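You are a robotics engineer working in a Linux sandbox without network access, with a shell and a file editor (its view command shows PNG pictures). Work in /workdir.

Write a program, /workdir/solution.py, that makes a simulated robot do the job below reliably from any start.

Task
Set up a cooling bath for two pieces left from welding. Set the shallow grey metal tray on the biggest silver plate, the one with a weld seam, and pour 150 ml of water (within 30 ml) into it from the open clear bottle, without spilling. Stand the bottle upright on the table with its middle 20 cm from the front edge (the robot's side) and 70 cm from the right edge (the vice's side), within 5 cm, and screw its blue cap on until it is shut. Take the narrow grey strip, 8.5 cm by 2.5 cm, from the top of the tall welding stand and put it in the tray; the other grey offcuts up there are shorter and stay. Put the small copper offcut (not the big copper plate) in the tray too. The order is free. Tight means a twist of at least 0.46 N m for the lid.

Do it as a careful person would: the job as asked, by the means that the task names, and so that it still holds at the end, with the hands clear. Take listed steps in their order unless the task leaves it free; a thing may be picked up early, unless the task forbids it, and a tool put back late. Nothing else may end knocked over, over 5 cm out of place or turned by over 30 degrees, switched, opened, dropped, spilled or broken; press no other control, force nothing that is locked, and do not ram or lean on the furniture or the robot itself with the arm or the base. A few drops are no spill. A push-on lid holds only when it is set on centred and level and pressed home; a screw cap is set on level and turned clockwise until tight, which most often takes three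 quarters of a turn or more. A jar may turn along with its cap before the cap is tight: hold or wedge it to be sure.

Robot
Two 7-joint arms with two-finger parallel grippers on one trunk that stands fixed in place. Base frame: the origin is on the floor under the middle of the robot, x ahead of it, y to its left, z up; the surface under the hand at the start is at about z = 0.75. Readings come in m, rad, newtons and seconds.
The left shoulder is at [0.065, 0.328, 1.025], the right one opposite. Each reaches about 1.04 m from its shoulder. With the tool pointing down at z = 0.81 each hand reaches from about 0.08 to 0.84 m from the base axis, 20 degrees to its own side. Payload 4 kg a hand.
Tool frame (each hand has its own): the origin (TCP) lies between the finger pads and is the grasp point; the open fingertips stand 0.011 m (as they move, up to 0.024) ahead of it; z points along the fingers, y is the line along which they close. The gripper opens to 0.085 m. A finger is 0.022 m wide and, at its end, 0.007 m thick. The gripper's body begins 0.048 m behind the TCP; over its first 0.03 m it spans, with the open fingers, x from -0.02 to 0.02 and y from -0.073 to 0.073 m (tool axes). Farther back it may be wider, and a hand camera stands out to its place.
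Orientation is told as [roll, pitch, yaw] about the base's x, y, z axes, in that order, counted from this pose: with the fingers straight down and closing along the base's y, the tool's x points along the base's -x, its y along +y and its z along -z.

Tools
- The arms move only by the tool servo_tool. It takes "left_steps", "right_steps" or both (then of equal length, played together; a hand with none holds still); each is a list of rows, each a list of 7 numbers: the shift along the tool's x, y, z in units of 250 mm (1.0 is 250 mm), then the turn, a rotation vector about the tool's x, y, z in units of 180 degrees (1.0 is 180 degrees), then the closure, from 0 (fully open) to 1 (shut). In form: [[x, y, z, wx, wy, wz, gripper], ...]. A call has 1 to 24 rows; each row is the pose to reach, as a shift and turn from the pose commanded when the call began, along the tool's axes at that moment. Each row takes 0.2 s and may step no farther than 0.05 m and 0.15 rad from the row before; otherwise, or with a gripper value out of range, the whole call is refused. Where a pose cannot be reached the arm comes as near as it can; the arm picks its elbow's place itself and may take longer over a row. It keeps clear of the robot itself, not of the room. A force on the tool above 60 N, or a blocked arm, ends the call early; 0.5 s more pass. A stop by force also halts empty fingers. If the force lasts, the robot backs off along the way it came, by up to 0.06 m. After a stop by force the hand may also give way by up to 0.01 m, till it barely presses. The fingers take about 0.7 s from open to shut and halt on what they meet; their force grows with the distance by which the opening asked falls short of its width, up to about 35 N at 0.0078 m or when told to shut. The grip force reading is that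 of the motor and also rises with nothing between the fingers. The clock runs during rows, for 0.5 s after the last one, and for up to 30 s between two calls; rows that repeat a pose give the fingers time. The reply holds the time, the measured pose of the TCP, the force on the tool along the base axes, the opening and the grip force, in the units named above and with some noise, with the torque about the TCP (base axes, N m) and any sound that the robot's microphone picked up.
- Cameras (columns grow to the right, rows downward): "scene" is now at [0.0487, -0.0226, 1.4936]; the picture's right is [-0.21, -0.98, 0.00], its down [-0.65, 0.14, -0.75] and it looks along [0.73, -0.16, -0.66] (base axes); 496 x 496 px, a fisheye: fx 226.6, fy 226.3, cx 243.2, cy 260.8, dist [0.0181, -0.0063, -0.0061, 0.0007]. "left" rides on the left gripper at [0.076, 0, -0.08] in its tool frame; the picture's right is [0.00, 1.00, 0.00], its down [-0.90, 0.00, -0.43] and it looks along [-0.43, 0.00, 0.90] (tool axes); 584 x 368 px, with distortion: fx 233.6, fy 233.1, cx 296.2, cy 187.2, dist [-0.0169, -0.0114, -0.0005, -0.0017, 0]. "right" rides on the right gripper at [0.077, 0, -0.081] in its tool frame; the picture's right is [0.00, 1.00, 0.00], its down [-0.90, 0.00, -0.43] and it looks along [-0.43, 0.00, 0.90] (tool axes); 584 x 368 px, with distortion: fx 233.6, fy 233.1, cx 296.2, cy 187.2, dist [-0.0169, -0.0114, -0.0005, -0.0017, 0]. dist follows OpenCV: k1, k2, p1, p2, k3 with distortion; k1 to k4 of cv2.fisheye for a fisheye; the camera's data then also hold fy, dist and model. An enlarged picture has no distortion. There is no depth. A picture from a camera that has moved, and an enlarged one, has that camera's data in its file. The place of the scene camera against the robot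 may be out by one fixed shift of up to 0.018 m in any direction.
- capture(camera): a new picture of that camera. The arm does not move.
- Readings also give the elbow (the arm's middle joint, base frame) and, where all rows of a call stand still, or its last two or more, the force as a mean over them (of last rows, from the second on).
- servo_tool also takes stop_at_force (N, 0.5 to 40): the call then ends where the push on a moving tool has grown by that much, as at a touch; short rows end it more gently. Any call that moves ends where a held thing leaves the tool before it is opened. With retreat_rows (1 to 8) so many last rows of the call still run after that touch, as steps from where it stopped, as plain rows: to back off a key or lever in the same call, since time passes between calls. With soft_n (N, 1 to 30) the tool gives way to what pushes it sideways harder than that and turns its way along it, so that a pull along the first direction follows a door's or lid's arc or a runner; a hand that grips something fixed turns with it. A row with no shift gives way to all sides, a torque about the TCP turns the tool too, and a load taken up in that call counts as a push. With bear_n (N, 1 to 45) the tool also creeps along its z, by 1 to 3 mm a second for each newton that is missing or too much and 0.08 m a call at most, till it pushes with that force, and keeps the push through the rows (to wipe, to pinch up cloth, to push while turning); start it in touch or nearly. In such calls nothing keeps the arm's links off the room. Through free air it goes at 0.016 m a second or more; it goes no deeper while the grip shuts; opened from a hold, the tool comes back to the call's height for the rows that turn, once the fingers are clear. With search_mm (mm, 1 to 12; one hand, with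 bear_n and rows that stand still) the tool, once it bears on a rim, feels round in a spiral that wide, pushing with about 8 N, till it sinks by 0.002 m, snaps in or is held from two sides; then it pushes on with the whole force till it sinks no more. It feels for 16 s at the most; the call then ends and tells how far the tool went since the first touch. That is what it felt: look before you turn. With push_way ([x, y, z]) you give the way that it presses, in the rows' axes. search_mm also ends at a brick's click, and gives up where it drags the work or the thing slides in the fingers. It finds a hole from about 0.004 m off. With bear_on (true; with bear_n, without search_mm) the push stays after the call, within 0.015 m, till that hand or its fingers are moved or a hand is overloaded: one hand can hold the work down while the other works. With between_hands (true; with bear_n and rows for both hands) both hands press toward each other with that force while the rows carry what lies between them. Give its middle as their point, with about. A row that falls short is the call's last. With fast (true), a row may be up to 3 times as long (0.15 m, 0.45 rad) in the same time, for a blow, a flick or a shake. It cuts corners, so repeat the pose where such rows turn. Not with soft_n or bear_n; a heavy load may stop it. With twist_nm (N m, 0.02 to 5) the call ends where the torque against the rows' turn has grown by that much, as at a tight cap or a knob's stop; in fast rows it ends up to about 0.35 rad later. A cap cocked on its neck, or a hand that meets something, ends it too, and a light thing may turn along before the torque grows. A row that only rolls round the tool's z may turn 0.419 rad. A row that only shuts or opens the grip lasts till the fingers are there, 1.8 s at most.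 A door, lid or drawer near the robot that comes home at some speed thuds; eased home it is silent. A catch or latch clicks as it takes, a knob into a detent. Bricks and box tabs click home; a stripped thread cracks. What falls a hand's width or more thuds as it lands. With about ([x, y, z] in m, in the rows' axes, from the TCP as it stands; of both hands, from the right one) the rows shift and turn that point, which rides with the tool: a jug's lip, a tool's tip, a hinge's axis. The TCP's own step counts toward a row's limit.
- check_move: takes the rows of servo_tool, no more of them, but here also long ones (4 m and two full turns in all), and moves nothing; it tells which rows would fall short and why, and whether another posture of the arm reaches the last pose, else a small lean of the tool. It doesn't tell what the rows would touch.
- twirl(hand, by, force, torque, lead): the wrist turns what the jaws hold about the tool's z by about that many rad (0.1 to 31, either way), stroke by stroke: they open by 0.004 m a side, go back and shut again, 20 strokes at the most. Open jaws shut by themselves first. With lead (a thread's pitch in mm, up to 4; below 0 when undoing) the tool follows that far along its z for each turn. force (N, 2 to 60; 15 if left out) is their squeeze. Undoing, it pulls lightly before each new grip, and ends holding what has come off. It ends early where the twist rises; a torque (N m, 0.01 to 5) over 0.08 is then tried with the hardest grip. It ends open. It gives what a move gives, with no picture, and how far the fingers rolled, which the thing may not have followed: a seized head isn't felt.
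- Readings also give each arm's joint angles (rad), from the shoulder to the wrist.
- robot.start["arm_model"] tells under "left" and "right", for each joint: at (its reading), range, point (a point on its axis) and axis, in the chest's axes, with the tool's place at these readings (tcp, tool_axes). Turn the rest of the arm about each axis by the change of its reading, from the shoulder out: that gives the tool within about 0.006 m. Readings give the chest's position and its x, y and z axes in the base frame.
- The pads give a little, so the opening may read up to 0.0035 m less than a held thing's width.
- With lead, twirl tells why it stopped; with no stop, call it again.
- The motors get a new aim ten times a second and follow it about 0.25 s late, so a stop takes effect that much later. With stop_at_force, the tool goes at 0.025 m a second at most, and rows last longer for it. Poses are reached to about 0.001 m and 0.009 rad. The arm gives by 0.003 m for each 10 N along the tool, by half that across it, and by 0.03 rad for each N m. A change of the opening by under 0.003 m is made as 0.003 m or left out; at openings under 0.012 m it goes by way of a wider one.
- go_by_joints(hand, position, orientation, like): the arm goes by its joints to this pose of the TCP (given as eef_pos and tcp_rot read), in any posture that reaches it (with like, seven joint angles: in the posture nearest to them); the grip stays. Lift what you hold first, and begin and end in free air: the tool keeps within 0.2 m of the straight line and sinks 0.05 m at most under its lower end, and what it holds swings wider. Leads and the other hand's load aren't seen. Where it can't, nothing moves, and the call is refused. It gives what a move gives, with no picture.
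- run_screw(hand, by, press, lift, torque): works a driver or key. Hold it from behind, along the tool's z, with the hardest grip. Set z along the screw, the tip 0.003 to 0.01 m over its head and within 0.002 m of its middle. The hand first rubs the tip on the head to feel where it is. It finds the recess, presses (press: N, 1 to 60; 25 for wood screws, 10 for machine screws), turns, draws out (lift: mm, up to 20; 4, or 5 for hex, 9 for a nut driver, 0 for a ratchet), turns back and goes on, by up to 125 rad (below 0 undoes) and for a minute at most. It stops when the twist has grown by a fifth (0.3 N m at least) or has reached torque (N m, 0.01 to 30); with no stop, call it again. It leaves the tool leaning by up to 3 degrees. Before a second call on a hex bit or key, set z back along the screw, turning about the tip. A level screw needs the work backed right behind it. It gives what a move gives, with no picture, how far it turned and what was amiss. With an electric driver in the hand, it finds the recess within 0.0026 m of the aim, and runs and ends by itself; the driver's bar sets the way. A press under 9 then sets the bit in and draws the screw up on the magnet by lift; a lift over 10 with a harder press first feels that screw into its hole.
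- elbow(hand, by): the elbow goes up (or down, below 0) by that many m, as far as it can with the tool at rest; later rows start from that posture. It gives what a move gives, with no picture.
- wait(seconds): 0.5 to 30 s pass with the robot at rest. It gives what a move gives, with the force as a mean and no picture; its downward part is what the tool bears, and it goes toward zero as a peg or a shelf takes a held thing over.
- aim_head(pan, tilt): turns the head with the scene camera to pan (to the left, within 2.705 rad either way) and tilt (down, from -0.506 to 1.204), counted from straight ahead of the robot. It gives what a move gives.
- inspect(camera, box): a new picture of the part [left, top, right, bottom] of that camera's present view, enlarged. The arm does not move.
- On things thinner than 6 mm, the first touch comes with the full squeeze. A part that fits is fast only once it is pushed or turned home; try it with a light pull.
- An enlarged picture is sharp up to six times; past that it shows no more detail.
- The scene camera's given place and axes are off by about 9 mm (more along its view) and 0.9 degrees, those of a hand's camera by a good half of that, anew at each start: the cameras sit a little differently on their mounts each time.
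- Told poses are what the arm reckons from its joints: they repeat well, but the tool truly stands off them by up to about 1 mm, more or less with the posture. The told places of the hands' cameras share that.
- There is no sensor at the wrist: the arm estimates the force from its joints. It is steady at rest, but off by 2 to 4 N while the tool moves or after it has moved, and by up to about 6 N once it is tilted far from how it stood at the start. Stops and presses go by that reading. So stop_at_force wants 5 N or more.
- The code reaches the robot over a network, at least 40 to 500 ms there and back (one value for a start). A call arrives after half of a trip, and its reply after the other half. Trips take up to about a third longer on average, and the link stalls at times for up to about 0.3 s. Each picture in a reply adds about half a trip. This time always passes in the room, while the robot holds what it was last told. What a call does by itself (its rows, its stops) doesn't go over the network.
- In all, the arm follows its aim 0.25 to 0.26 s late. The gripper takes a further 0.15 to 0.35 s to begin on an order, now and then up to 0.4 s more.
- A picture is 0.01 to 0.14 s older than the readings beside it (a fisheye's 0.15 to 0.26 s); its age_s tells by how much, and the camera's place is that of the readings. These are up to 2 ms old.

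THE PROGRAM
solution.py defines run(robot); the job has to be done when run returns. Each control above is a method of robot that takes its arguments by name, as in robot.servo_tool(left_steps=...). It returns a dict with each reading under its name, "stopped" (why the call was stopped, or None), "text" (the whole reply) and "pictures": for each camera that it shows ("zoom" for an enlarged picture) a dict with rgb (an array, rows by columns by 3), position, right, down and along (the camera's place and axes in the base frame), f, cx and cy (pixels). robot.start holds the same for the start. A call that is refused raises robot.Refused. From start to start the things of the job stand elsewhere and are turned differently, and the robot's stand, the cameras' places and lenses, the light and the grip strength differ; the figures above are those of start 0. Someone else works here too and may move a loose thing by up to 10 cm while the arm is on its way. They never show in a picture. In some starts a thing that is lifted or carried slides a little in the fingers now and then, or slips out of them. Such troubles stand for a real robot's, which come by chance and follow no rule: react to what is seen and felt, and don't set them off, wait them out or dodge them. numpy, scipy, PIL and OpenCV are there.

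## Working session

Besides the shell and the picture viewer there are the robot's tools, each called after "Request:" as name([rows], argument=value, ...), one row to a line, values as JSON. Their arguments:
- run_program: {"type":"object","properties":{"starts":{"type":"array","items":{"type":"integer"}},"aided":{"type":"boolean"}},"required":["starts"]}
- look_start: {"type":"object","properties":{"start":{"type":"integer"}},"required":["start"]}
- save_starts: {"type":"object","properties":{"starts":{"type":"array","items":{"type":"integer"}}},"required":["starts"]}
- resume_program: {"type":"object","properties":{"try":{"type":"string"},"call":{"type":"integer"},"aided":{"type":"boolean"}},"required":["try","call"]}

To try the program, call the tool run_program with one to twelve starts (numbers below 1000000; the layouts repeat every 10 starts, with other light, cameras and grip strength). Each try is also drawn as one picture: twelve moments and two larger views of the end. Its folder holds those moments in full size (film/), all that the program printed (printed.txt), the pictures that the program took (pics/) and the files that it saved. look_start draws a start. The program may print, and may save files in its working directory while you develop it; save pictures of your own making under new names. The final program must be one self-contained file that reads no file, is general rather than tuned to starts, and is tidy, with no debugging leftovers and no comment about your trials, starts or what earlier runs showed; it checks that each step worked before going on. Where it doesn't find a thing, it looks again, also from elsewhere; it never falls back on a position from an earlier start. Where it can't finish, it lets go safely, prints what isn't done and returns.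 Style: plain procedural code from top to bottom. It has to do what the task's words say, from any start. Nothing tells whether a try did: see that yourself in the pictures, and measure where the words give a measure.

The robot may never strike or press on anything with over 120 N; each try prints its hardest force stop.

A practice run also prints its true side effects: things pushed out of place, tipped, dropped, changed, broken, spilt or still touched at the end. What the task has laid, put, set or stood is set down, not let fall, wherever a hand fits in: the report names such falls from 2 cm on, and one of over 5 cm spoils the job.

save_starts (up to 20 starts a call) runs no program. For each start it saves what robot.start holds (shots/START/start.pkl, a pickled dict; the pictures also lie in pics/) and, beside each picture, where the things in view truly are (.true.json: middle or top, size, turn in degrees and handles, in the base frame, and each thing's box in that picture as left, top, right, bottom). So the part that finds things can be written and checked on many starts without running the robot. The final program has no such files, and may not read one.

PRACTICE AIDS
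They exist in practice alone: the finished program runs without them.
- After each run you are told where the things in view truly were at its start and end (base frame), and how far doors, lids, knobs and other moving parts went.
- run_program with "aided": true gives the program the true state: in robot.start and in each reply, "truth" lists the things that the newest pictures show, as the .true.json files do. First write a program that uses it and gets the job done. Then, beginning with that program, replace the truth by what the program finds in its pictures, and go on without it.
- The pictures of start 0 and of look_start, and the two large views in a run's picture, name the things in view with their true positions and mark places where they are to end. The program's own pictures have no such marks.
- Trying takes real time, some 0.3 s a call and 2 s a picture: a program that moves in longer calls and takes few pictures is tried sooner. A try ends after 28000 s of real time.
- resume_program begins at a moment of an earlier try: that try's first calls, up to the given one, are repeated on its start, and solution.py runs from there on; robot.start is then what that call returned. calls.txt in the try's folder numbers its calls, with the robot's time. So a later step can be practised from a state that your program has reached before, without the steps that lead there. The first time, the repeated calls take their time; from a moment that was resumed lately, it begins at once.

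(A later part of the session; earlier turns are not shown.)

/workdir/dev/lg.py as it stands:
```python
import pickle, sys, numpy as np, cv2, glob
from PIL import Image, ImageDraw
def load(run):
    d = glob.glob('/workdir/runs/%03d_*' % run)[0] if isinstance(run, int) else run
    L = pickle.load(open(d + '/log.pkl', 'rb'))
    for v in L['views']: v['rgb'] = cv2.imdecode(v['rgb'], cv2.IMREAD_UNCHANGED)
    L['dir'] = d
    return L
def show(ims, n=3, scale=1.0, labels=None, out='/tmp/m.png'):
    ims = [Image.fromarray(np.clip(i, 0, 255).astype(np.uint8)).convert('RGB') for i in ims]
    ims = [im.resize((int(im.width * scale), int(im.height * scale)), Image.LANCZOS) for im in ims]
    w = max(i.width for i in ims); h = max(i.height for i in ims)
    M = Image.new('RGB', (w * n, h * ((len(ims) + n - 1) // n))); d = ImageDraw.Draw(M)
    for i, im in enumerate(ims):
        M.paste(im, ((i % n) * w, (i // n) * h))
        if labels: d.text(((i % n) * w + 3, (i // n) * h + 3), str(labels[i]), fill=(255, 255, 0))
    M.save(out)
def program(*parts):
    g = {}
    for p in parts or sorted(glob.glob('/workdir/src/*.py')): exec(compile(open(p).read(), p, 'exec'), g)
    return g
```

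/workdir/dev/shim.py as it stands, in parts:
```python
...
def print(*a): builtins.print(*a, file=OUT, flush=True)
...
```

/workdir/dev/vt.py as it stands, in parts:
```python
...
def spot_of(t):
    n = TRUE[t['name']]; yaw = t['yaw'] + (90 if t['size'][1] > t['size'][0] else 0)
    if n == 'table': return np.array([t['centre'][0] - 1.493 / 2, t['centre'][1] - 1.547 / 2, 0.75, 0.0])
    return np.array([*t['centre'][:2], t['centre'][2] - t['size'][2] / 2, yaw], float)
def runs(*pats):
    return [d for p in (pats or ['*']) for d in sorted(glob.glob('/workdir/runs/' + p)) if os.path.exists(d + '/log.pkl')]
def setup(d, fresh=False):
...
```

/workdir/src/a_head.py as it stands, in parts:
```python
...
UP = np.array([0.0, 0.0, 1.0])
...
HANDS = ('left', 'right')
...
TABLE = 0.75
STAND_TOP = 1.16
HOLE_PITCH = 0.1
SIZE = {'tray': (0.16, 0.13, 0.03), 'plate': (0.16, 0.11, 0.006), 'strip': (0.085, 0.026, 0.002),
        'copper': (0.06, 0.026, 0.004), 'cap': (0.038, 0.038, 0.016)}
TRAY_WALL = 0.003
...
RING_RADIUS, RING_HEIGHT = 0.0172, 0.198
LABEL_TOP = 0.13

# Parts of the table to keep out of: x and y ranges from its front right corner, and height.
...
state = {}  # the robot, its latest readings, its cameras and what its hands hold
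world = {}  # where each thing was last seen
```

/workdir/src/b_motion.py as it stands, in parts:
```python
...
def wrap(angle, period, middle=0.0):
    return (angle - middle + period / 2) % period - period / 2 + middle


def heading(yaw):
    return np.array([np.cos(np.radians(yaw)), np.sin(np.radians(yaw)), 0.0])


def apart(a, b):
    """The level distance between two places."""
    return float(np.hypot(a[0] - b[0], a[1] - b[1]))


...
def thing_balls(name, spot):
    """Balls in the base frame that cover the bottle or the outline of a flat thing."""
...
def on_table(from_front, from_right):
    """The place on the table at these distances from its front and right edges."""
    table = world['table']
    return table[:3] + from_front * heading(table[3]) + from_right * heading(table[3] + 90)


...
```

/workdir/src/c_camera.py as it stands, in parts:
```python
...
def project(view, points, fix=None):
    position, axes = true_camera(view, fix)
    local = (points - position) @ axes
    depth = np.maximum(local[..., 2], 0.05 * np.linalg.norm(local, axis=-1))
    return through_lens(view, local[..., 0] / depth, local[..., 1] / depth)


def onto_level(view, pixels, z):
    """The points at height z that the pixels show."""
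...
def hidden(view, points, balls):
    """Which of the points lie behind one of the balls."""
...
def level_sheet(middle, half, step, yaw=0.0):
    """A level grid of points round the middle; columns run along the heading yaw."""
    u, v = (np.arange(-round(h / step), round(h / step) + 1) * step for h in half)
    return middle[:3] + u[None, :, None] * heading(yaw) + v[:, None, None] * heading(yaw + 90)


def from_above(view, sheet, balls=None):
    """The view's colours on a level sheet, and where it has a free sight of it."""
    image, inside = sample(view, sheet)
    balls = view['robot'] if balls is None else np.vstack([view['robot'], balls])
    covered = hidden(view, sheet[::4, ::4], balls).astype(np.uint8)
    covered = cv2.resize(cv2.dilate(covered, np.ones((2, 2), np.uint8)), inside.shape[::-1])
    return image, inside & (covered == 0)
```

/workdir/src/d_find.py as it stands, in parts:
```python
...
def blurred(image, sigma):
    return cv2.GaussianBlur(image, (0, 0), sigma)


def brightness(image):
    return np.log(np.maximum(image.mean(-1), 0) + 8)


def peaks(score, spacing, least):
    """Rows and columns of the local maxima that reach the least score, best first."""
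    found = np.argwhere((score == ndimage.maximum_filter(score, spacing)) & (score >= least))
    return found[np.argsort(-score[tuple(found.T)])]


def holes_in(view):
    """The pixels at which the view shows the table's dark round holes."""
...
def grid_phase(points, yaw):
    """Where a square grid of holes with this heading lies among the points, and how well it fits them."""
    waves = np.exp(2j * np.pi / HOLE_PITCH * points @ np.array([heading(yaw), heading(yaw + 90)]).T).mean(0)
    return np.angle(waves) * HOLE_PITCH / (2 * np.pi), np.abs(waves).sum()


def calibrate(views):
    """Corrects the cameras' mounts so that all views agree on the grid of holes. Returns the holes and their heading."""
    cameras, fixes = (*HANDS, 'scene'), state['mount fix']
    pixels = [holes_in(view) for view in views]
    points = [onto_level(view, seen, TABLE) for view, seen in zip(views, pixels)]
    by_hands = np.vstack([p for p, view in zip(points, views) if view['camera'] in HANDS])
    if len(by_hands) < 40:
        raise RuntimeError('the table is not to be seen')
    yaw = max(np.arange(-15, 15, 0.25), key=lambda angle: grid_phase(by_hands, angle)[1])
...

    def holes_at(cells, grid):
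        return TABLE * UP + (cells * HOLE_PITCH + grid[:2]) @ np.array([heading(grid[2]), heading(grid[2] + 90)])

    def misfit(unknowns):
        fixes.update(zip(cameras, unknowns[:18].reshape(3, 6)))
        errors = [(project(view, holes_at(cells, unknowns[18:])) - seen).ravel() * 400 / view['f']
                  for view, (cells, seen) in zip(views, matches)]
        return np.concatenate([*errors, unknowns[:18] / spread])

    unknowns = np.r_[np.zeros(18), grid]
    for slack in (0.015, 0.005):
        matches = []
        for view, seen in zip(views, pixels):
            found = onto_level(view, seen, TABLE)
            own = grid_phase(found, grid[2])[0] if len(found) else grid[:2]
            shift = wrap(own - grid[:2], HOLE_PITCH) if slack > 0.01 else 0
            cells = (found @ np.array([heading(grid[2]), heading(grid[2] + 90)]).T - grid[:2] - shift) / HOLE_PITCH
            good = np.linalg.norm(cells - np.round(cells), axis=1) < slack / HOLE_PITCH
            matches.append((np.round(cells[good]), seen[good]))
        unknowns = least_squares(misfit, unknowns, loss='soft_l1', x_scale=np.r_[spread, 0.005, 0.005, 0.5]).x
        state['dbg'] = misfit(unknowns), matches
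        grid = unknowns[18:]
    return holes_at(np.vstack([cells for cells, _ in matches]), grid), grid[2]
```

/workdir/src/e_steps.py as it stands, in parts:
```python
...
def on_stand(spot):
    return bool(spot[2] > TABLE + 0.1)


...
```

```bash
cd /workdir; sed -i 's/^HOLE_PITCH = 0.1$/HOLE_PITCH = 0.1055/' src/a_head.py; python - <<'E'
s=open('src/d_find.py').read()
a=s.index("def calibrate")
s=s[:a]+'''def holes_at(cells, grid):
    """The holes at these cells of a grid that is given as [offset, offset, pitch, pitch, yaw]."""
    return TABLE * UP + (cells * grid[2:4] + grid[:2]) @ np.array([heading(grid[4]), heading(grid[4] + 90)])


def match_holes(view, pixels, grid, rough):
    """The grid's cells that the pixels show, and those pixels. A rough match allows for a shifted camera."""
    found = onto_level(view, pixels, TABLE)
    along = found @ np.array([heading(grid[4]), heading(grid[4] + 90)]).T - grid[:2]
    if rough and len(found):
        along -= wrap(grid_phase(found, grid[4])[0] - grid[:2], HOLE_PITCH)
    cells = np.round(along / grid[2:4])
    good = np.linalg.norm(along - cells * grid[2:4], axis=1) < (0.018 if rough else 0.004)
    return cells[good], pixels[good]


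def calibrate(views):
    """Corrects the cameras' mounts until all views agree on the grid of holes. Returns the holes and their heading."""
    pixels = [holes_in(view) for view in views]
    by_hands = np.vstack([onto_level(view, seen, TABLE) for view, seen in zip(views, pixels) if view['camera'] in HANDS])
    if len(by_hands) < 40:
        raise RuntimeError('the table is not to be seen')
    yaw = max(np.arange(-15, 15, 0.25), key=lambda angle: grid_phase(by_hands, angle)[1])
    spread = np.repeat([0.005, 0.008, 0.005, 0.008, 0.015, 0.015], 3)

    def misfit(unknowns):
        state['mount fix'].update(zip((*HANDS, 'scene'), unknowns[:18].reshape(3, 6)))
        errors = [(project(view, holes_at(cells, unknowns[18:])) - seen).ravel() * 500 / view['f']
                  for view, (cells, seen) in zip(views, matches)]
        return np.concatenate([*errors, 0.7 * unknowns[:18] / spread])

    unknowns = np.r_[np.zeros(18), grid_phase(by_hands, yaw)[0], HOLE_PITCH, HOLE_PITCH, yaw]
    for rough in (True, False):
        matches = [match_holes(view, seen, unknowns[18:], rough) for view, seen in zip(views, pixels)]
        unknowns = least_squares(misfit, unknowns, loss='soft_l1', x_scale=np.r_[spread, 0.005, 0.005, 0.001, 0.001, 0.5]).x
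        state['dbg'] = misfit(unknowns), matches, unknowns
    return holes_at(np.vstack([cells for cells, _ in matches]), unknowns[18:]), unknowns[22]
'''
open('src/d_find.py','w').write(s)
E
cat > /tmp/t.py <<'E'
import sys; sys.path.insert(0,'/workdir/dev')
from vt import *
np.set_printoptions(linewidth=200,suppress=True,precision=1)
for d in runs():
    t=time.time(); L=setup(d,True); r,m,u=state['dbg']; H,yaw=L['holes']
    o=H-world['table'][:3]
    print(d[-7:], sum(len(c) for c,_ in m), 'rms %.2f'%np.sqrt(np.mean(r[:-18]**2)), 'yaw %.2f'%yaw, 'p %.2f %.2f'%tuple(u[20:22]*1000), o.min(0)[:2]*1000, *[np.r_[f[:3]*1000,np.degrees(f[3:])] for f in state['mount fix'].values()])
E
python /tmp/t.py
```

```text
_start1 198 rms 0.63 yaw 0.01 p 105.01 105.93 [53.1 53.5] [-1.6 -1.8  3.6  0.2 -0.4  0.1] [ 2.9  0.1  5.7  0.3 -0.2  0.1] [-12.4   2.8  10.1  -0.2  -0.1  -1.3]
_start1 198 rms 0.63 yaw 0.02 p 105.00 105.93 [53.1 53.5] [-1.1 -2.1  3.7  0.2 -0.5  0.1] [ 2.7  0.3  5.7  0.3 -0.2  0.1] [-12.4   2.7  10.2  -0.2  -0.1  -1.3]
_start0 205 rms 0.58 yaw -0.01 p 105.16 106.12 [50.5 54.1] [ -0.5  -1.5 -14.5  -0.1   0.2  -0.1] [-0.3  3.7  0.7  0.1  0.1 -0.5] [-6.8 11.5 11.1 -0.4 -0.1  0.1]
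_start2 221 rms 0.60 yaw 0.05 p 104.89 105.78 [53.4 54.8] [-1.7  1.2  3.4 -0.1 -0.4 -0.1] [ 2.5  0.7  0.4 -0.3  0.1 -0.4] [-1.7  7.1 -0.1 -0.2  0.4 -0.4]
_start3 223 rms 0.57 yaw -0.06 p 105.13 106.09 [51.6 51.9] [ 1.7 -3.  -2.4  0.3 -0.1  0.3] [-4.8 -3.4 -5.1 -0.4  0.3 -0.1] [ 8.4  5.1 12.8 -0.3  0.2 -0.2]
start10 211 rms 0.55 yaw 0.04 p 104.94 105.85 [53.  54.8] [ 3.5  2.   7.  -0.3  0.3  0.2] [3.6 4.1 8.4 0.1 1.  0.3] [ 5.3  2.4 14.2 -0.7  0.  -0.6]
start11 187 rms 0.60 yaw 0.06 p 105.02 105.98 [53.2 52.8] [-0.2  4.7 -5.9  0.1 -0.5 -0.8] [-6.7 -0.5  6.6  0.   0.  -0.2] [-7.6 -1.6  9.7 -0.1 -0.2 -0.1]
start12 216 rms 0.77 yaw -0.08 p 105.19 106.17 [51.7 50.9] [ 3.3 -0.2 -8.2  0.3 -0.5  0.2] [ 2.1  2.3  9.9  0.5  0.2 -0.1] [-6.1  9.4  1.4 -0.8  0.4  1.3]
start13 218 rms 0.66 yaw -0.03 p 105.02 105.97 [51.7 54.5] [ 5.   0.2  6.5 -0.2 -0.1  0.4] [-0.1  1.3  7.6 -0.2 -0.5 -0. ] [-3.1  6.5 12.8 -0.4 -0.3  0.3]
start14 208 rms 0.69 yaw 0.15 p 105.18 106.13 [51.6 52.3] [ 6.9  3.8 -0.7  0.2  0.4 -0.1] [ 0.8  7.8 -8.5  0.   0.2 -0.3] [ 7.4  5.7 14.3  0.3  0.5  0.9]
start15 209 rms 0.61 yaw 0.05 p 105.11 106.10 [51.5 52.1] [ 8.4 -1.1 -7.9  0.1 -0.2 -0.8] [ 2.5  4.6 -6.1  0.1  0.3  0.1] [ 1.5  6.7 -1.1 -0.4  0.6 -0. ]
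start16 208 rms 0.62 yaw -0.03 p 104.99 106.02 [52.  52.1] [ 5.5  8.   1.7 -0.1 -0.3 -0.5] [ 9.9  4.4  0.3 -0.1  0.1 -0.1] [-6.4 10.9 34.4 -0.2  0.4  0.9]
start17 210 rms 0.71 yaw -0.13 p 104.92 105.94 [51.3 52.3] [-0.8  2.2  4.5 -0.2 -0.1  0.1] [ 4.2  4.3  6.7 -0.1  0.1 -0.2] [-3.8  2.  17.8  0.3  0.1  0.5]
start18 201 rms 0.56 yaw -0.03 p 105.00 105.92 [51.5 53.9] [ 3.8 -2.3 -2.3 -0.1 -0.   0.1] [-0.7 -2.   6.5  0.6 -0.3  0.2] [ 5.6  7.7 16.1 -0.8  0.2  1.3]
start19 203 rms 0.68 yaw -0.11 p 105.12 106.15 [49.4 51.6] [-2.2 -3.7  0.8 -0.3 -0.  -0.1] [-1.7  3.2  2.4 -0.6  0.  -0.3] [-4.3 14.7 -3.  -0.4  0.3 -0.9]
```

```bash
cd /workdir; python - <<'E'
s=open('src/d_find.py').read()
s=s.replace("        state['dbg'] = misfit(unknowns), matches, unknowns\n","")
s+='''

def table_corner(holes, yaw):
    """The spot of the table's front right corner, half a pitch beyond its first row and column of holes."""
    corner = np.array([0.0, 0.0, TABLE])
    for direction in (heading(yaw), heading(yaw + 90)):
        lines, counts = np.unique(np.round(holes @ direction, 4), return_counts=True)
        corner += (lines[counts >= 3].min() - HOLE_PITCH / 2) * direction
    return np.r_[corner, yaw]


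# ---------------------------------------------------------------- finding flat things

def redness(image):
    return (image[..., 0] - image[..., 2]) / (np.maximum(image.sum(-1), 0) + 30)


def edge_field(view, sheet, step, name):
    """The view's gradients of brightness and redness on a sheet, each of length under 1, and its free pixels."""
    standing = thing_balls('bottle', world['bottle']) if 'bottle' in world else None
    image, free = from_above(view, sheet, standing)
    middle = sheet[sheet.shape[0] // 2, sheet.shape[1] // 2]
    sigma = max(0.8, 0.5 * np.linalg.norm(middle - view['position']) / view['f'] / step)
    layers = [blurred(layer, sigma) for layer in (brightness(image), 4 * redness(image))]
    slopes = np.dstack([np.gradient(layer, axis=axis) for axis in (1, 0) for layer in layers]) * sigma
    slopes /= np.sqrt(np.sum(slopes ** 2, axis=-1, keepdims=True) + 0.02 ** 2)
    return (slopes * free[..., None]).astype(np.float32), free.astype(np.float32)


def side_strengths(fields, turn, shape, lengths):
    """How well each pixel of the turned fields lies amid a straight edge: one along the rows, one along the columns."""
    cos, sin = turn[0, 0], turn[1, 0]
    sums, weights = np.zeros((2, *shape), np.float32), np.zeros((2, *shape), np.float32)
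    for slopes, free in fields:
        slopes, free = (cv2.warpAffine(layer, turn, shape[::-1], flags=cv2.INTER_LINEAR | cv2.WARP_INVERSE_MAP)
                        for layer in (slopes, free))
        across = (cos * slopes[..., 2:] - sin * slopes[..., :2], cos * slopes[..., :2] + sin * slopes[..., 2:])
        for side, box in enumerate(((lengths[0], 1), (1, lengths[1]))):
            mean = cv2.blur(np.ascontiguousarray(across[side], np.float32), box, borderType=cv2.BORDER_CONSTANT)
            sums[side] += np.hypot(mean[..., 0], mean[..., 1])
            weights[side] += cv2.blur(free, box, borderType=cv2.BORDER_CONSTANT)
    return (sums + 0.02) / (weights + 0.1)


def match_outline(name, views, middle, reach, step, yaws):
    """The spots within reach of the middle at which the thing's top outline fits the views, as rows [spot, score], best first."""
    length, width, height = SIZE[name]
    half = np.array(reach) + np.hypot(length, width) / 2
    sheet = level_sheet(middle[:3] + height * UP, half, step)
    fields = [field for field in (edge_field(view, sheet, step, name) for view in views) if field[1].mean() > 0.1]
    found = [np.r_[middle[:4], 0]]
    for yaw in yaws:
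        axes = np.array([heading(yaw)[:2], heading(yaw + 90)[:2]])
        size = 2 * np.ceil((np.abs(axes) @ reach + np.array([length, width]) / 2) / step + 1).astype(int) + 1
        turn = np.c_[axes.T, (np.array(sheet.shape[1::-1]) - 1) / 2 - axes.T @ (size - 1) / 2]
        strengths = side_strengths(fields, turn, tuple(size[::-1]), [int(0.45 * side / step) * 2 + 1 for side in (length, width)])
        score = np.ones(size[::-1], np.float32)
        for strength, shift in zip(strengths, ([0, width / 2 / step], [length / 2 / step, 0])):
            for sign in (-1, 1):
                score *= cv2.warpAffine(strength, np.c_[np.eye(2), sign * np.array(shift)], tuple(size))
        for row, column in peaks(score, 9, 0.2 ** 4)[:12]:
            offset = (np.array([column, row]) - (size - 1) / 2) * step @ axes
            if np.all(np.abs(offset) <= reach):
                found.append(np.r_[middle[:2] + offset, middle[2], yaw, score[row, column] ** 0.25])
    return np.array(sorted(found, key=lambda row: -row[4]))
'''
open('src/d_find.py','w').write(s)
E
cat > /tmp/t.py <<'E'
import sys; sys.path.insert(0,'/workdir/dev')
from vt import *
np.set_printoptions(linewidth=200,suppress=True,precision=2)
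def job(d):
    L=setup(d); V=L['views'][:13]; T=V[-1]['truth']; out=d[-7:]+' corner '+str(((table_corner(*L['holes'])-world['table'])*[1000,1000,1,1])[[0,1,3]].round(1))
    world['bottle']=spot_of(T['bottle'])
    for name,step,dy in (('tray',.003,3),('plate',.003,3),('copper',.002,6)):
        t=time.time(); tr=spot_of(T[name])
        R=match_outline(name,V,np.r_[on_table(.27,.85),0],(.27,.47),step,np.arange(0,180,dy))
        near=np.linalg.norm(R[:,:2]-tr[:2],axis=1)<.012
        far=R[np.linalg.norm(R[:,:2]-tr[:2],axis=1)>.012]
        out+=' | %s %.2f vs %.2f %s %.0fs'%(name,R[near][0,4] if near.any() else 0,far[0,4],(far[0,:2]-tr[:2]) if np.linalg.norm(far[0,:2]-tr[:2])<.05 else 'at%s'%(far[0,:2]-world['table'][:2]),time.time()-t)
    return out
from multiprocessing import Pool
with Pool(2) as p:
    for o in p.imap(job,runs('009*','010*')): print(o)
E
OMP_NUM_THREADS=1 python /tmp/t.py
```

```text
_start0 corner [-2.3  1.4 -0. ] | tray 0.79 vs 0.52 [0.01 0.01] 8s | plate 0.89 vs 0.86 at[0.17 0.91] 9s | copper 0.89 vs 0.62 at[0.37 0.54] 9s
_start2 corner [1.6 2.  0. ] | tray 0.82 vs 0.54 [ 0.   -0.02] 9s | plate 0.83 vs 0.83 at[0.17 1.12] 8s | copper 0.92 vs 0.63 at[0.22 0.58] 7s
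_start3 corner [-1.2 -0.6 -0.1] | tray 0.77 vs 0.58 [-0.   -0.02] 8s | plate 0.85 vs 0.82 at[0.09 1.16] 8s | copper 0.90 vs 0.71 at[0.31 0.68] 9s
start10 corner [1.1 2.1 0. ] | tray 0.79 vs 0.54 [0.02 0.01] 8s | plate 0.89 vs 0.83 at[0.17 0.91] 9s | copper 0.90 vs 0.62 at[0.22 0.58] 8s
start11 corner [ 1.7 -0.1  0.1] | tray 0.78 vs 0.52 at[0.52 0.94] 8s | plate 0.85 vs 0.81 at[0.09 0.99] 7s | copper 0.91 vs 0.72 at[0.31 0.68] 7s
start12 corner [-1.1 -1.5 -0.1] | tray 0.79 vs 0.57 [ 0.   -0.02] 7s | plate 0.87 vs 0.86 at[0.17 1.12] 6s | copper 0.91 vs 0.63 at[0.37 0.54] 7s
start13 corner [-1.1  1.9 -0. ] | tray 0.76 vs 0.52 [ 0.01 -0.02] 7s | plate 0.84 vs 0.83 at[0.09 1.17] 7s | copper 0.89 vs 0.71 at[0.31 0.68] 7s
start14 corner [ 2.  -0.6  0.2] | tray 0.67 vs 0.53 [ 0.01 -0.01] 7s | plate 0.82 vs 0.81 at[0.08 1.03] 7s | copper 0.89 vs 0.71 at[0.31 0.68] 7s
start15 corner [-0.2 -0.7  0. ] | tray 0.73 vs 0.54 [ 0.   -0.02] 8s | plate 0.86 vs 0.80 at[0.09 1.03] 8s | copper 0.87 vs 0.72 at[0.31 0.68] 8s
start16 corner [-0.7 -0.6 -0. ] | tray 0.83 vs 0.54 [ 0.   -0.02] 8s | plate 0.84 vs 0.81 at[0.22 1.13] 8s | copper 0.93 vs 0.72 at[0.31 0.68] 8s
start17 corner [-1.5  0.2 -0.1] | tray 0.80 vs 0.55 [-0.01 -0.02] 8s | plate 0.82 vs 0.78 at[0.14 1.15] 8s | copper 0.86 vs 0.62 at[0.42 1.13] 8s
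start18 corner [-1.3  1.2 -0. ] | tray 0.84 vs 0.54 [0.01 0.01] 8s | plate 0.92 vs 0.77 at[0.11 1.04] 8s | copper 0.86 vs 0.64 at[0.22 0.58] 8s
start19 corner [-3.5 -0.7 -0.1] | tray 0.78 vs 0.51 at[0.52 0.94] 7s | plate 0.86 vs 0.78 at[0.09 1.08] 7s | copper 0.94 vs 0.73 at[0.31 0.68] 7s
```

```bash
cd /workdir; python - <<'E'
s=open('src/d_find.py').read()
s+='''

def level_under(name, place):
    """The height of what a thing at this place lies on."""
    level = TABLE
    for below, rise in (('plate', SIZE['plate'][2]), ('tray', TRAY_WALL)):
        if below in world and name not in (below, 'plate') and lies_over(place, below, 0.0):
            level = max(level, world[below][2] + rise)
    return level


def lies_over(place, name, margin):
    """Whether the place is over a flat thing, at least the margin inside its outline."""
    offset, (length, width, _) = place[:3] - world[name][:3], SIZE[name]
    return bool(abs(offset @ heading(world[name][3])) < length / 2 - margin
                and abs(offset @ heading(world[name][3] + 90)) < width / 2 - margin)


def find_flat(name, views, middle, reach):
    """The spot of the tray, the plate or a piece within reach of the middle, or None."""
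    step, turn = (0.003, 3) if name in ('tray', 'plate') else (0.0015, 4)
    rows = match_outline(name, views, middle, reach, step, np.arange(0, 180, turn))
    if name == 'plate' and 'tray' in world:
        rows = rows[[apart(row, world['tray']) > 0.05 for row in rows]]
    state['dbg'] = rows
    if len(rows) == 0 or rows[0, 4] < LEAST_FIT[name]:
        return None
    spot = rows[0, :4]
    spot[2] = middle[2] if on_stand(middle) else level_under(name, spot)
    best = match_outline(name, views, spot, (0.005, 0.005), step / 3, spot[3] + np.linspace(-turn, turn, 9))[0]
    return best[:4]


# ---------------------------------------------------------------- finding round blue things

def silhouette(view, middle, radius, height, axes):
    """Points on the outline that a cylinder has in the view, and the outward directions there in the picture."""
    angles = np.radians(np.arange(0, 360, 4))
    circle = radius * np.c_[np.cos(angles), np.sin(angles), 0 * angles]
    points = middle + np.vstack([circle - UP * height / 2, circle + UP * height / 2]) @ axes.T
    pixels = project(view, points)
    spread = np.linalg.cholesky(np.cov(pixels.T))
    outward = circle[::2, :2] @ np.linalg.inv(spread)
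    outward /= np.linalg.norm(outward, axis=1, keepdims=True)
    return points[np.argmax(outward @ pixels.T, axis=1)], outward


def fit_round(views, middle, radius, height, reach, steps, axes=np.eye(3), balls=None):
    """Shifts a blue cylinder along its axes until its outline fits the views. Returns its middle and how well it fits."""
    for step in steps:
        ranges = [np.arange(-round(r / step), round(r / step) + 1) * step for r in reach]
        shifts = np.stack(np.meshgrid(*ranges), -1).reshape(-1, 3) @ axes.T
        total, count = np.zeros(len(shifts)), 0
        for view in views:
            points, outward = silhouette(view, middle, radius, height, axes)
            pixels = project(view, points)
            keep = np.all((pixels > 0) & (pixels < view['rgb'].shape[1::-1]), axis=1)
            keep &= ~hidden(view, points, view['robot'] if balls is None else balls)
            if keep.sum() < 12:
                continue
            gap = max(1.2, 0.7 * step * view['f'] / np.linalg.norm(middle - view['position']))
            blue = blurred(-redness(view['rgb'].astype(np.float32)), 0.6 * gap)
            pixels = project(view, points[keep] + shifts[:, None])
            inner, outer = (ndimage.map_coordinates(blue, (pixels + sign * gap * outward[keep]).T[::-1], order=1, mode='nearest')
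                            for sign in (-1, 1))
            total += np.tanh((inner - outer) / 0.15).sum(0)
            count += keep.sum()
        middle, reach = middle + shifts[np.argmax(total)], np.minimum(reach, 1.5 * step)
    return middle, total.max() / max(count, 1)


def find_round(name, views, middle, reach):
    """The spot of the cap, or that of the bottle by the blue ring round its neck, or None."""
    radius, height, rise = (SIZE['cap'][0] / 2, SIZE['cap'][2], SIZE['cap'][2] / 2) if name == 'cap' else RING
    step = 0.002
    sheet = level_sheet(middle[:3] + rise * UP, np.array(reach) + 0.03, step)
    distance = np.linalg.norm(level_sheet(np.zeros(3), (0.036, 0.036), step), axis=-1)
    blue, plain = (distance < 0.014, np.abs(distance - 0.032) < 0.003) if name == 'cap' else (
        np.abs(distance - 0.017) < 0.0015, (distance < 0.01) | (np.abs(distance - 0.025) < 0.002))
    kernel = (blue / blue.sum() - plain / plain.sum()).astype(np.float32)
    total, weight = 0, 0.2
    for view in views:
        image, free = from_above(view, sheet)
        free = cv2.blur(free.astype(np.float32), (19, 19)) > 0.6
        total, weight = total + cv2.filter2D(-redness(image), -1, kernel) * free, weight + free
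    found = []
    for row, column in peaks(total / weight, 15, 0.02)[:3]:
        place = sheet[row, column]
        if name == 'cap':
            place = np.r_[place[:2], level_under(name, place) + rise]
        found.append(fit_round(views, place, radius, height, (0.006, 0.006, 0), (0.0015, 0.0004)))
    state['dbg'] = found
    place, fit = max(found, key=lambda option: option[1], default=(None, 0))
    return np.r_[place - rise * UP, 0.0] if fit > LEAST_FIT[name] else None


def find(name, views, near=None):
    """A thing's spot on the near half of the table, or within a hand's width of the spot near. None if it is not seen."""
    middle, reach = (np.r_[on_table(0.27, 0.8), 0], (0.27, 0.52)) if near is None else (near, (0.125, 0.125))
    return (find_round if name in ('cap', 'bottle') else find_flat)(name, views, middle, reach)
'''
open('src/d_find.py','w').write(s)
s=open('src/a_head.py').read()
s=s.replace("LABEL_TOP = 0.13\n","RING = (0.0185, 0.004, RING_HEIGHT)\nLABEL_TOP = 0.13\nLEAST_FIT = {'tray': 0.3, 'plate': 0.3, 'strip': 0.3, 'copper': 0.3, 'cap': 0.1, 'bottle': 0.1}\n")
open('src/a_head.py','w').write(s)
E
cat > dev/vfind.py <<'E'
import sys; sys.path.insert(0,'/workdir/dev')
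from vt import *
np.set_printoptions(linewidth=220,suppress=True,precision=2)
names=sys.argv[1].split(',')
def job(d):
    L=setup(d); out=[]
    for i,f in enumerate(L['finds']):
        if f['name'] not in names or 'world' not in f: continue
        V=[L['views'][k] for k in f['views']]; world.clear(); world.update(f['world'])
        tt=V[-1]['truth'][f['name']]; tr=spot_of(tt); t=time.time()
        if tt['tilt']>5 and tt['tilt']<175: continue
        s=find(f['name'],V,f['near']); D=state['dbg']
        if f['name'] in ('cap','bottle'):
            good=max([x[1] for x in D if apart(x[0],tr)<.008],default=0); bad=max([x[1] for x in D if apart(x[0],tr)>=.008],default=0)
        else:
            good=max([x[4] for x in D if apart(x,tr)<.008],default=0); bad=max([x[4] for x in D if apart(x,tr)>=.02],default=0)
        e=np.full(4,np.nan) if s is None else np.r_[(s-tr)[:3]*1000,wrap(s[3]-tr[3],180)*(f['name'] not in ('cap','bottle'))]
        kind=f['name']+':'+('all' if f['near'] is None else ''.join(v['camera'][0].replace('l','h').replace('r','h') for v in V)+('^' if tr[2]>1 else '+' if tr[2]>.7515 else ''))
        out.append((kind,d[-7:],i,good,bad,e,time.time()-t))
    return out
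from multiprocessing import Pool
with Pool(2) as p: R=sum(p.map(job,runs(*sys.argv[2:]),1),[])
for kind in sorted({r[0] for r in R}):
    S=[r for r in R if r[0]==kind]; E=np.array([r[5] for r in S]); e=np.hypot(E[:,0],E[:,1])
    print('%-12s n%3d good min %.2f med %.2f | bad max %.2f med %.2f | err med %.1f max %.1f bias %s yaw max %.1f | %.1fs'%(kind,len(S),min(r[3] for r in S),np.median([r[3] for r in S]),max(r[4] for r in S),np.median([r[4] for r in S]),np.nanmedian(e),np.nanmax(e),np.nanmedian(E[:,:2],0).round(1),np.nanmax(abs(E[:,3])),np.mean([r[6] for r in S])))
    for r in [r for r,x in zip(S,e) if not x<(6 if kind.endswith(':s') else 3) or r[3]<r[4]+.05][:5]: print('      ',r[1],r[2],'%.2f %.2f'%r[3:5],r[5].round(1))
E
OMP_NUM_THREADS=1 python dev/vfind.py cap,bottle,tray,plate,copper,strip '009*' '010*' 2>&1 | grep -v -i warn
```

```text
bottle:all   n 13 good min 0.26 med 0.32 | bad max 0.64 med 0.12 | err med 1.4 max 616.2 bias [ 1.3 -1.1] yaw max 0.0 | 0.8s
       start14 0 0.32 0.64 [ 535.9 -304.1    0.    -0. ]
       start17 0 0.32 0.32 [ 379.3 -342.9    0.     0. ]
bottle:hh    n 11 good min 0.00 med 0.00 | bad max 0.51 med 0.43 | err med 10.3 max 108.5 bias [ -2.4 -10.2] yaw max 0.0 | 0.1s
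       _start0 24 0.00 0.45 [-3.5 -7.5  0.   0. ]
       _start3 24 0.00 0.46 [-1.3 -9.2  0.  -0. ]
       start10 20 0.00 0.43 [-1.5 -9.9  0.   0. ]
       start11 24 0.00 0.40 [-47.6 -97.5   0.   -0. ]
       start12 49 0.00 0.42 [ -3.5 -11.9   0.   -0. ]
bottle:s     n113 good min 0.00 med 0.66 | bad max 0.41 med 0.11 | err med 2.5 max 157.0 bias [ 2.4 -0.9] yaw max 0.0 | 0.1s
       start15 15 0.00 0.17 [ 109.6 -112.4    0.    -0. ]
       start15 21 0.00 0.00 [nan nan nan nan]
       start15 23 0.00 0.08 [nan nan nan nan]
       start16 18 0.00 0.00 [nan nan nan nan]
       start16 21 0.00 0.00 [nan nan nan nan]
cap:all      n 13 good min 0.72 med 0.81 | bad max 0.20 med 0.17 | err med 1.2 max 2.3 bias [-0.1 -0.4] yaw max 0.0 | 0.8s
cap:hh       n 10 good min 0.62 med 0.67 | bad max 0.14 med 0.07 | err med 1.6 max 3.8 bias [-1.5 -0.3] yaw max 0.0 | 0.1s
       start17 40 0.67 0.07 [-0.1 -3.   0.  -0. ]
       start19 43 0.71 0.05 [-3.6 -1.1  0.  -0. ]
cap:s        n  8 good min 0.83 med 0.88 | bad max 0.08 med 0.08 | err med 1.7 max 2.1 bias [-0.4 -1. ] yaw max 0.0 | 0.0s
copper:all   n 16 good min 0.85 med 0.90 | bad max 0.80 med 0.67 | err med 1.6 max 2.4 bias [ 0.  -0.5] yaw max 1.0 | 20.8s
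copper:hh    n 19 good min 0.60 med 0.91 | bad max 0.71 med 0.59 | err med 1.5 max 24.2 bias [-0.5 -0.2] yaw max 88.0 | 0.6s
       start18 17 0.60 0.64 [-23.4   6.4   0.  -88. ]
copper:hh+   n 10 good min 0.92 med 0.93 | bad max 0.78 med 0.77 | err med 1.4 max 3.0 bias [-0.2 -1. ] yaw max 0.0 | 0.6s
       _start0 17 0.93 0.76 [ 0.4  3.  -1.   0. ]
plate:all    n 13 good min 0.83 med 0.85 | bad max 0.59 med 0.54 | err med 1.4 max 2.6 bias [-0.6  0.5] yaw max 1.0 | 9.2s
plate:s      n 12 good min 0.00 med 0.78 | bad max 0.57 med 0.48 | err med 2.0 max 3.2 bias [-1.1 -0.9] yaw max 0.5 | 0.2s
       start14 23 0.00 0.00 [nan nan nan nan]
strip:hh+    n 12 good min 0.00 med 0.90 | bad max 0.74 med 0.67 | err med 1.5 max 402.9 bias [ 0.  -0.6] yaw max 57.0 | 0.6s
       start12 31 0.00 0.61 [388.9 105.  406.   57. ]
strip:hh^    n 34 good min 0.72 med 0.76 | bad max 0.69 med 0.63 | err med 1.6 max 2.9 bias [ 0.  -1.5] yaw max 1.0 | 0.6s
tray:all     n 13 good min 0.66 med 0.79 | bad max 0.52 med 0.51 | err med 1.3 max 3.8 bias [ 0.5 -0.5] yaw max 0.8 | 9.8s
       start11 1 0.79 0.52 [ 3.1 -2.2  0.  -0.2]
tray:hh      n 13 good min 0.49 med 0.79 | bad max 0.67 med 0.63 | err med 5.1 max 7.1 bias [-0.  -3.9] yaw max 2.2 | 0.4s
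       _start3 20 0.69 0.63 [-0.4 -6.3  0.   0. ]
       start12 40 0.80 0.65 [ 4.  -5.9  0.  -0.5]
       start12 42 0.79 0.61 [ 4.4 -5.3  0.  -0.5]
       start12 45 0.81 0.66 [ 4.  -5.9  0.  -0.5]
       start13 20 0.80 0.63 [ 1.  -3.9  0.   0. ]
tray:hh+     n 11 good min 0.55 med 0.78 | bad max 0.75 med 0.68 | err med 5.2 max 8.5 bias [ 0.4 -1.4] yaw max 1.2 | 0.4s
       _start3 22 0.62 0.64 [-3.2 -5.4  0.   0.2]
       start11 22 0.82 0.65 [ 1.4 -2.7  0.   0.2]
       start12 47 0.55 0.75 [ 3.  -6.2  0.   0.8]
       start13 22 0.80 0.62 [-0.  -5.2  0.   0.2]
       start15 22 0.78 0.64 [0.4 8.5 0.  0.8]
tray:hs      n 22 good min 0.34 med 0.73 | bad max 0.76 med 0.57 | err med 2.2 max 13.9 bias [-1.1 -1.2] yaw max 3.2 | 0.4s
       start12 36 0.34 0.76 [  0.9 -11.9   0.   -0.5]
       start15 10 0.58 0.55 [-4.5 -8.9  0.   1. ]
       start15 16 0.61 0.58 [-4.9 -8.7  0.   1. ]
       start16 13 0.78 0.66 [-2.5 -1.9  0.  -0.5]
       start16 25 0.55 0.61 [-8.  -1.5  0.   3.2]
tray:s       n 42 good min 0.28 med 0.83 | bad max 0.84 med 0.65 | err med 14.1 max 101.5 bias [-11.  -1.] yaw max 89.8 | 0.2s
       _start0 7 0.48 0.59 [-14.7  -1.9   0.    0. ]
       _start0 13 0.48 0.52 [-28.1  -8.7   0.    0. ]
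       _start2 7 0.83 0.83 [-21.   -2.2   0.    1. ]
       start10 7 0.60 0.53 [-13.4  -2.3   0.    1.5]
       start10 13 0.39 0.69 [ -7.9 -19.7   0.   89.8]
```

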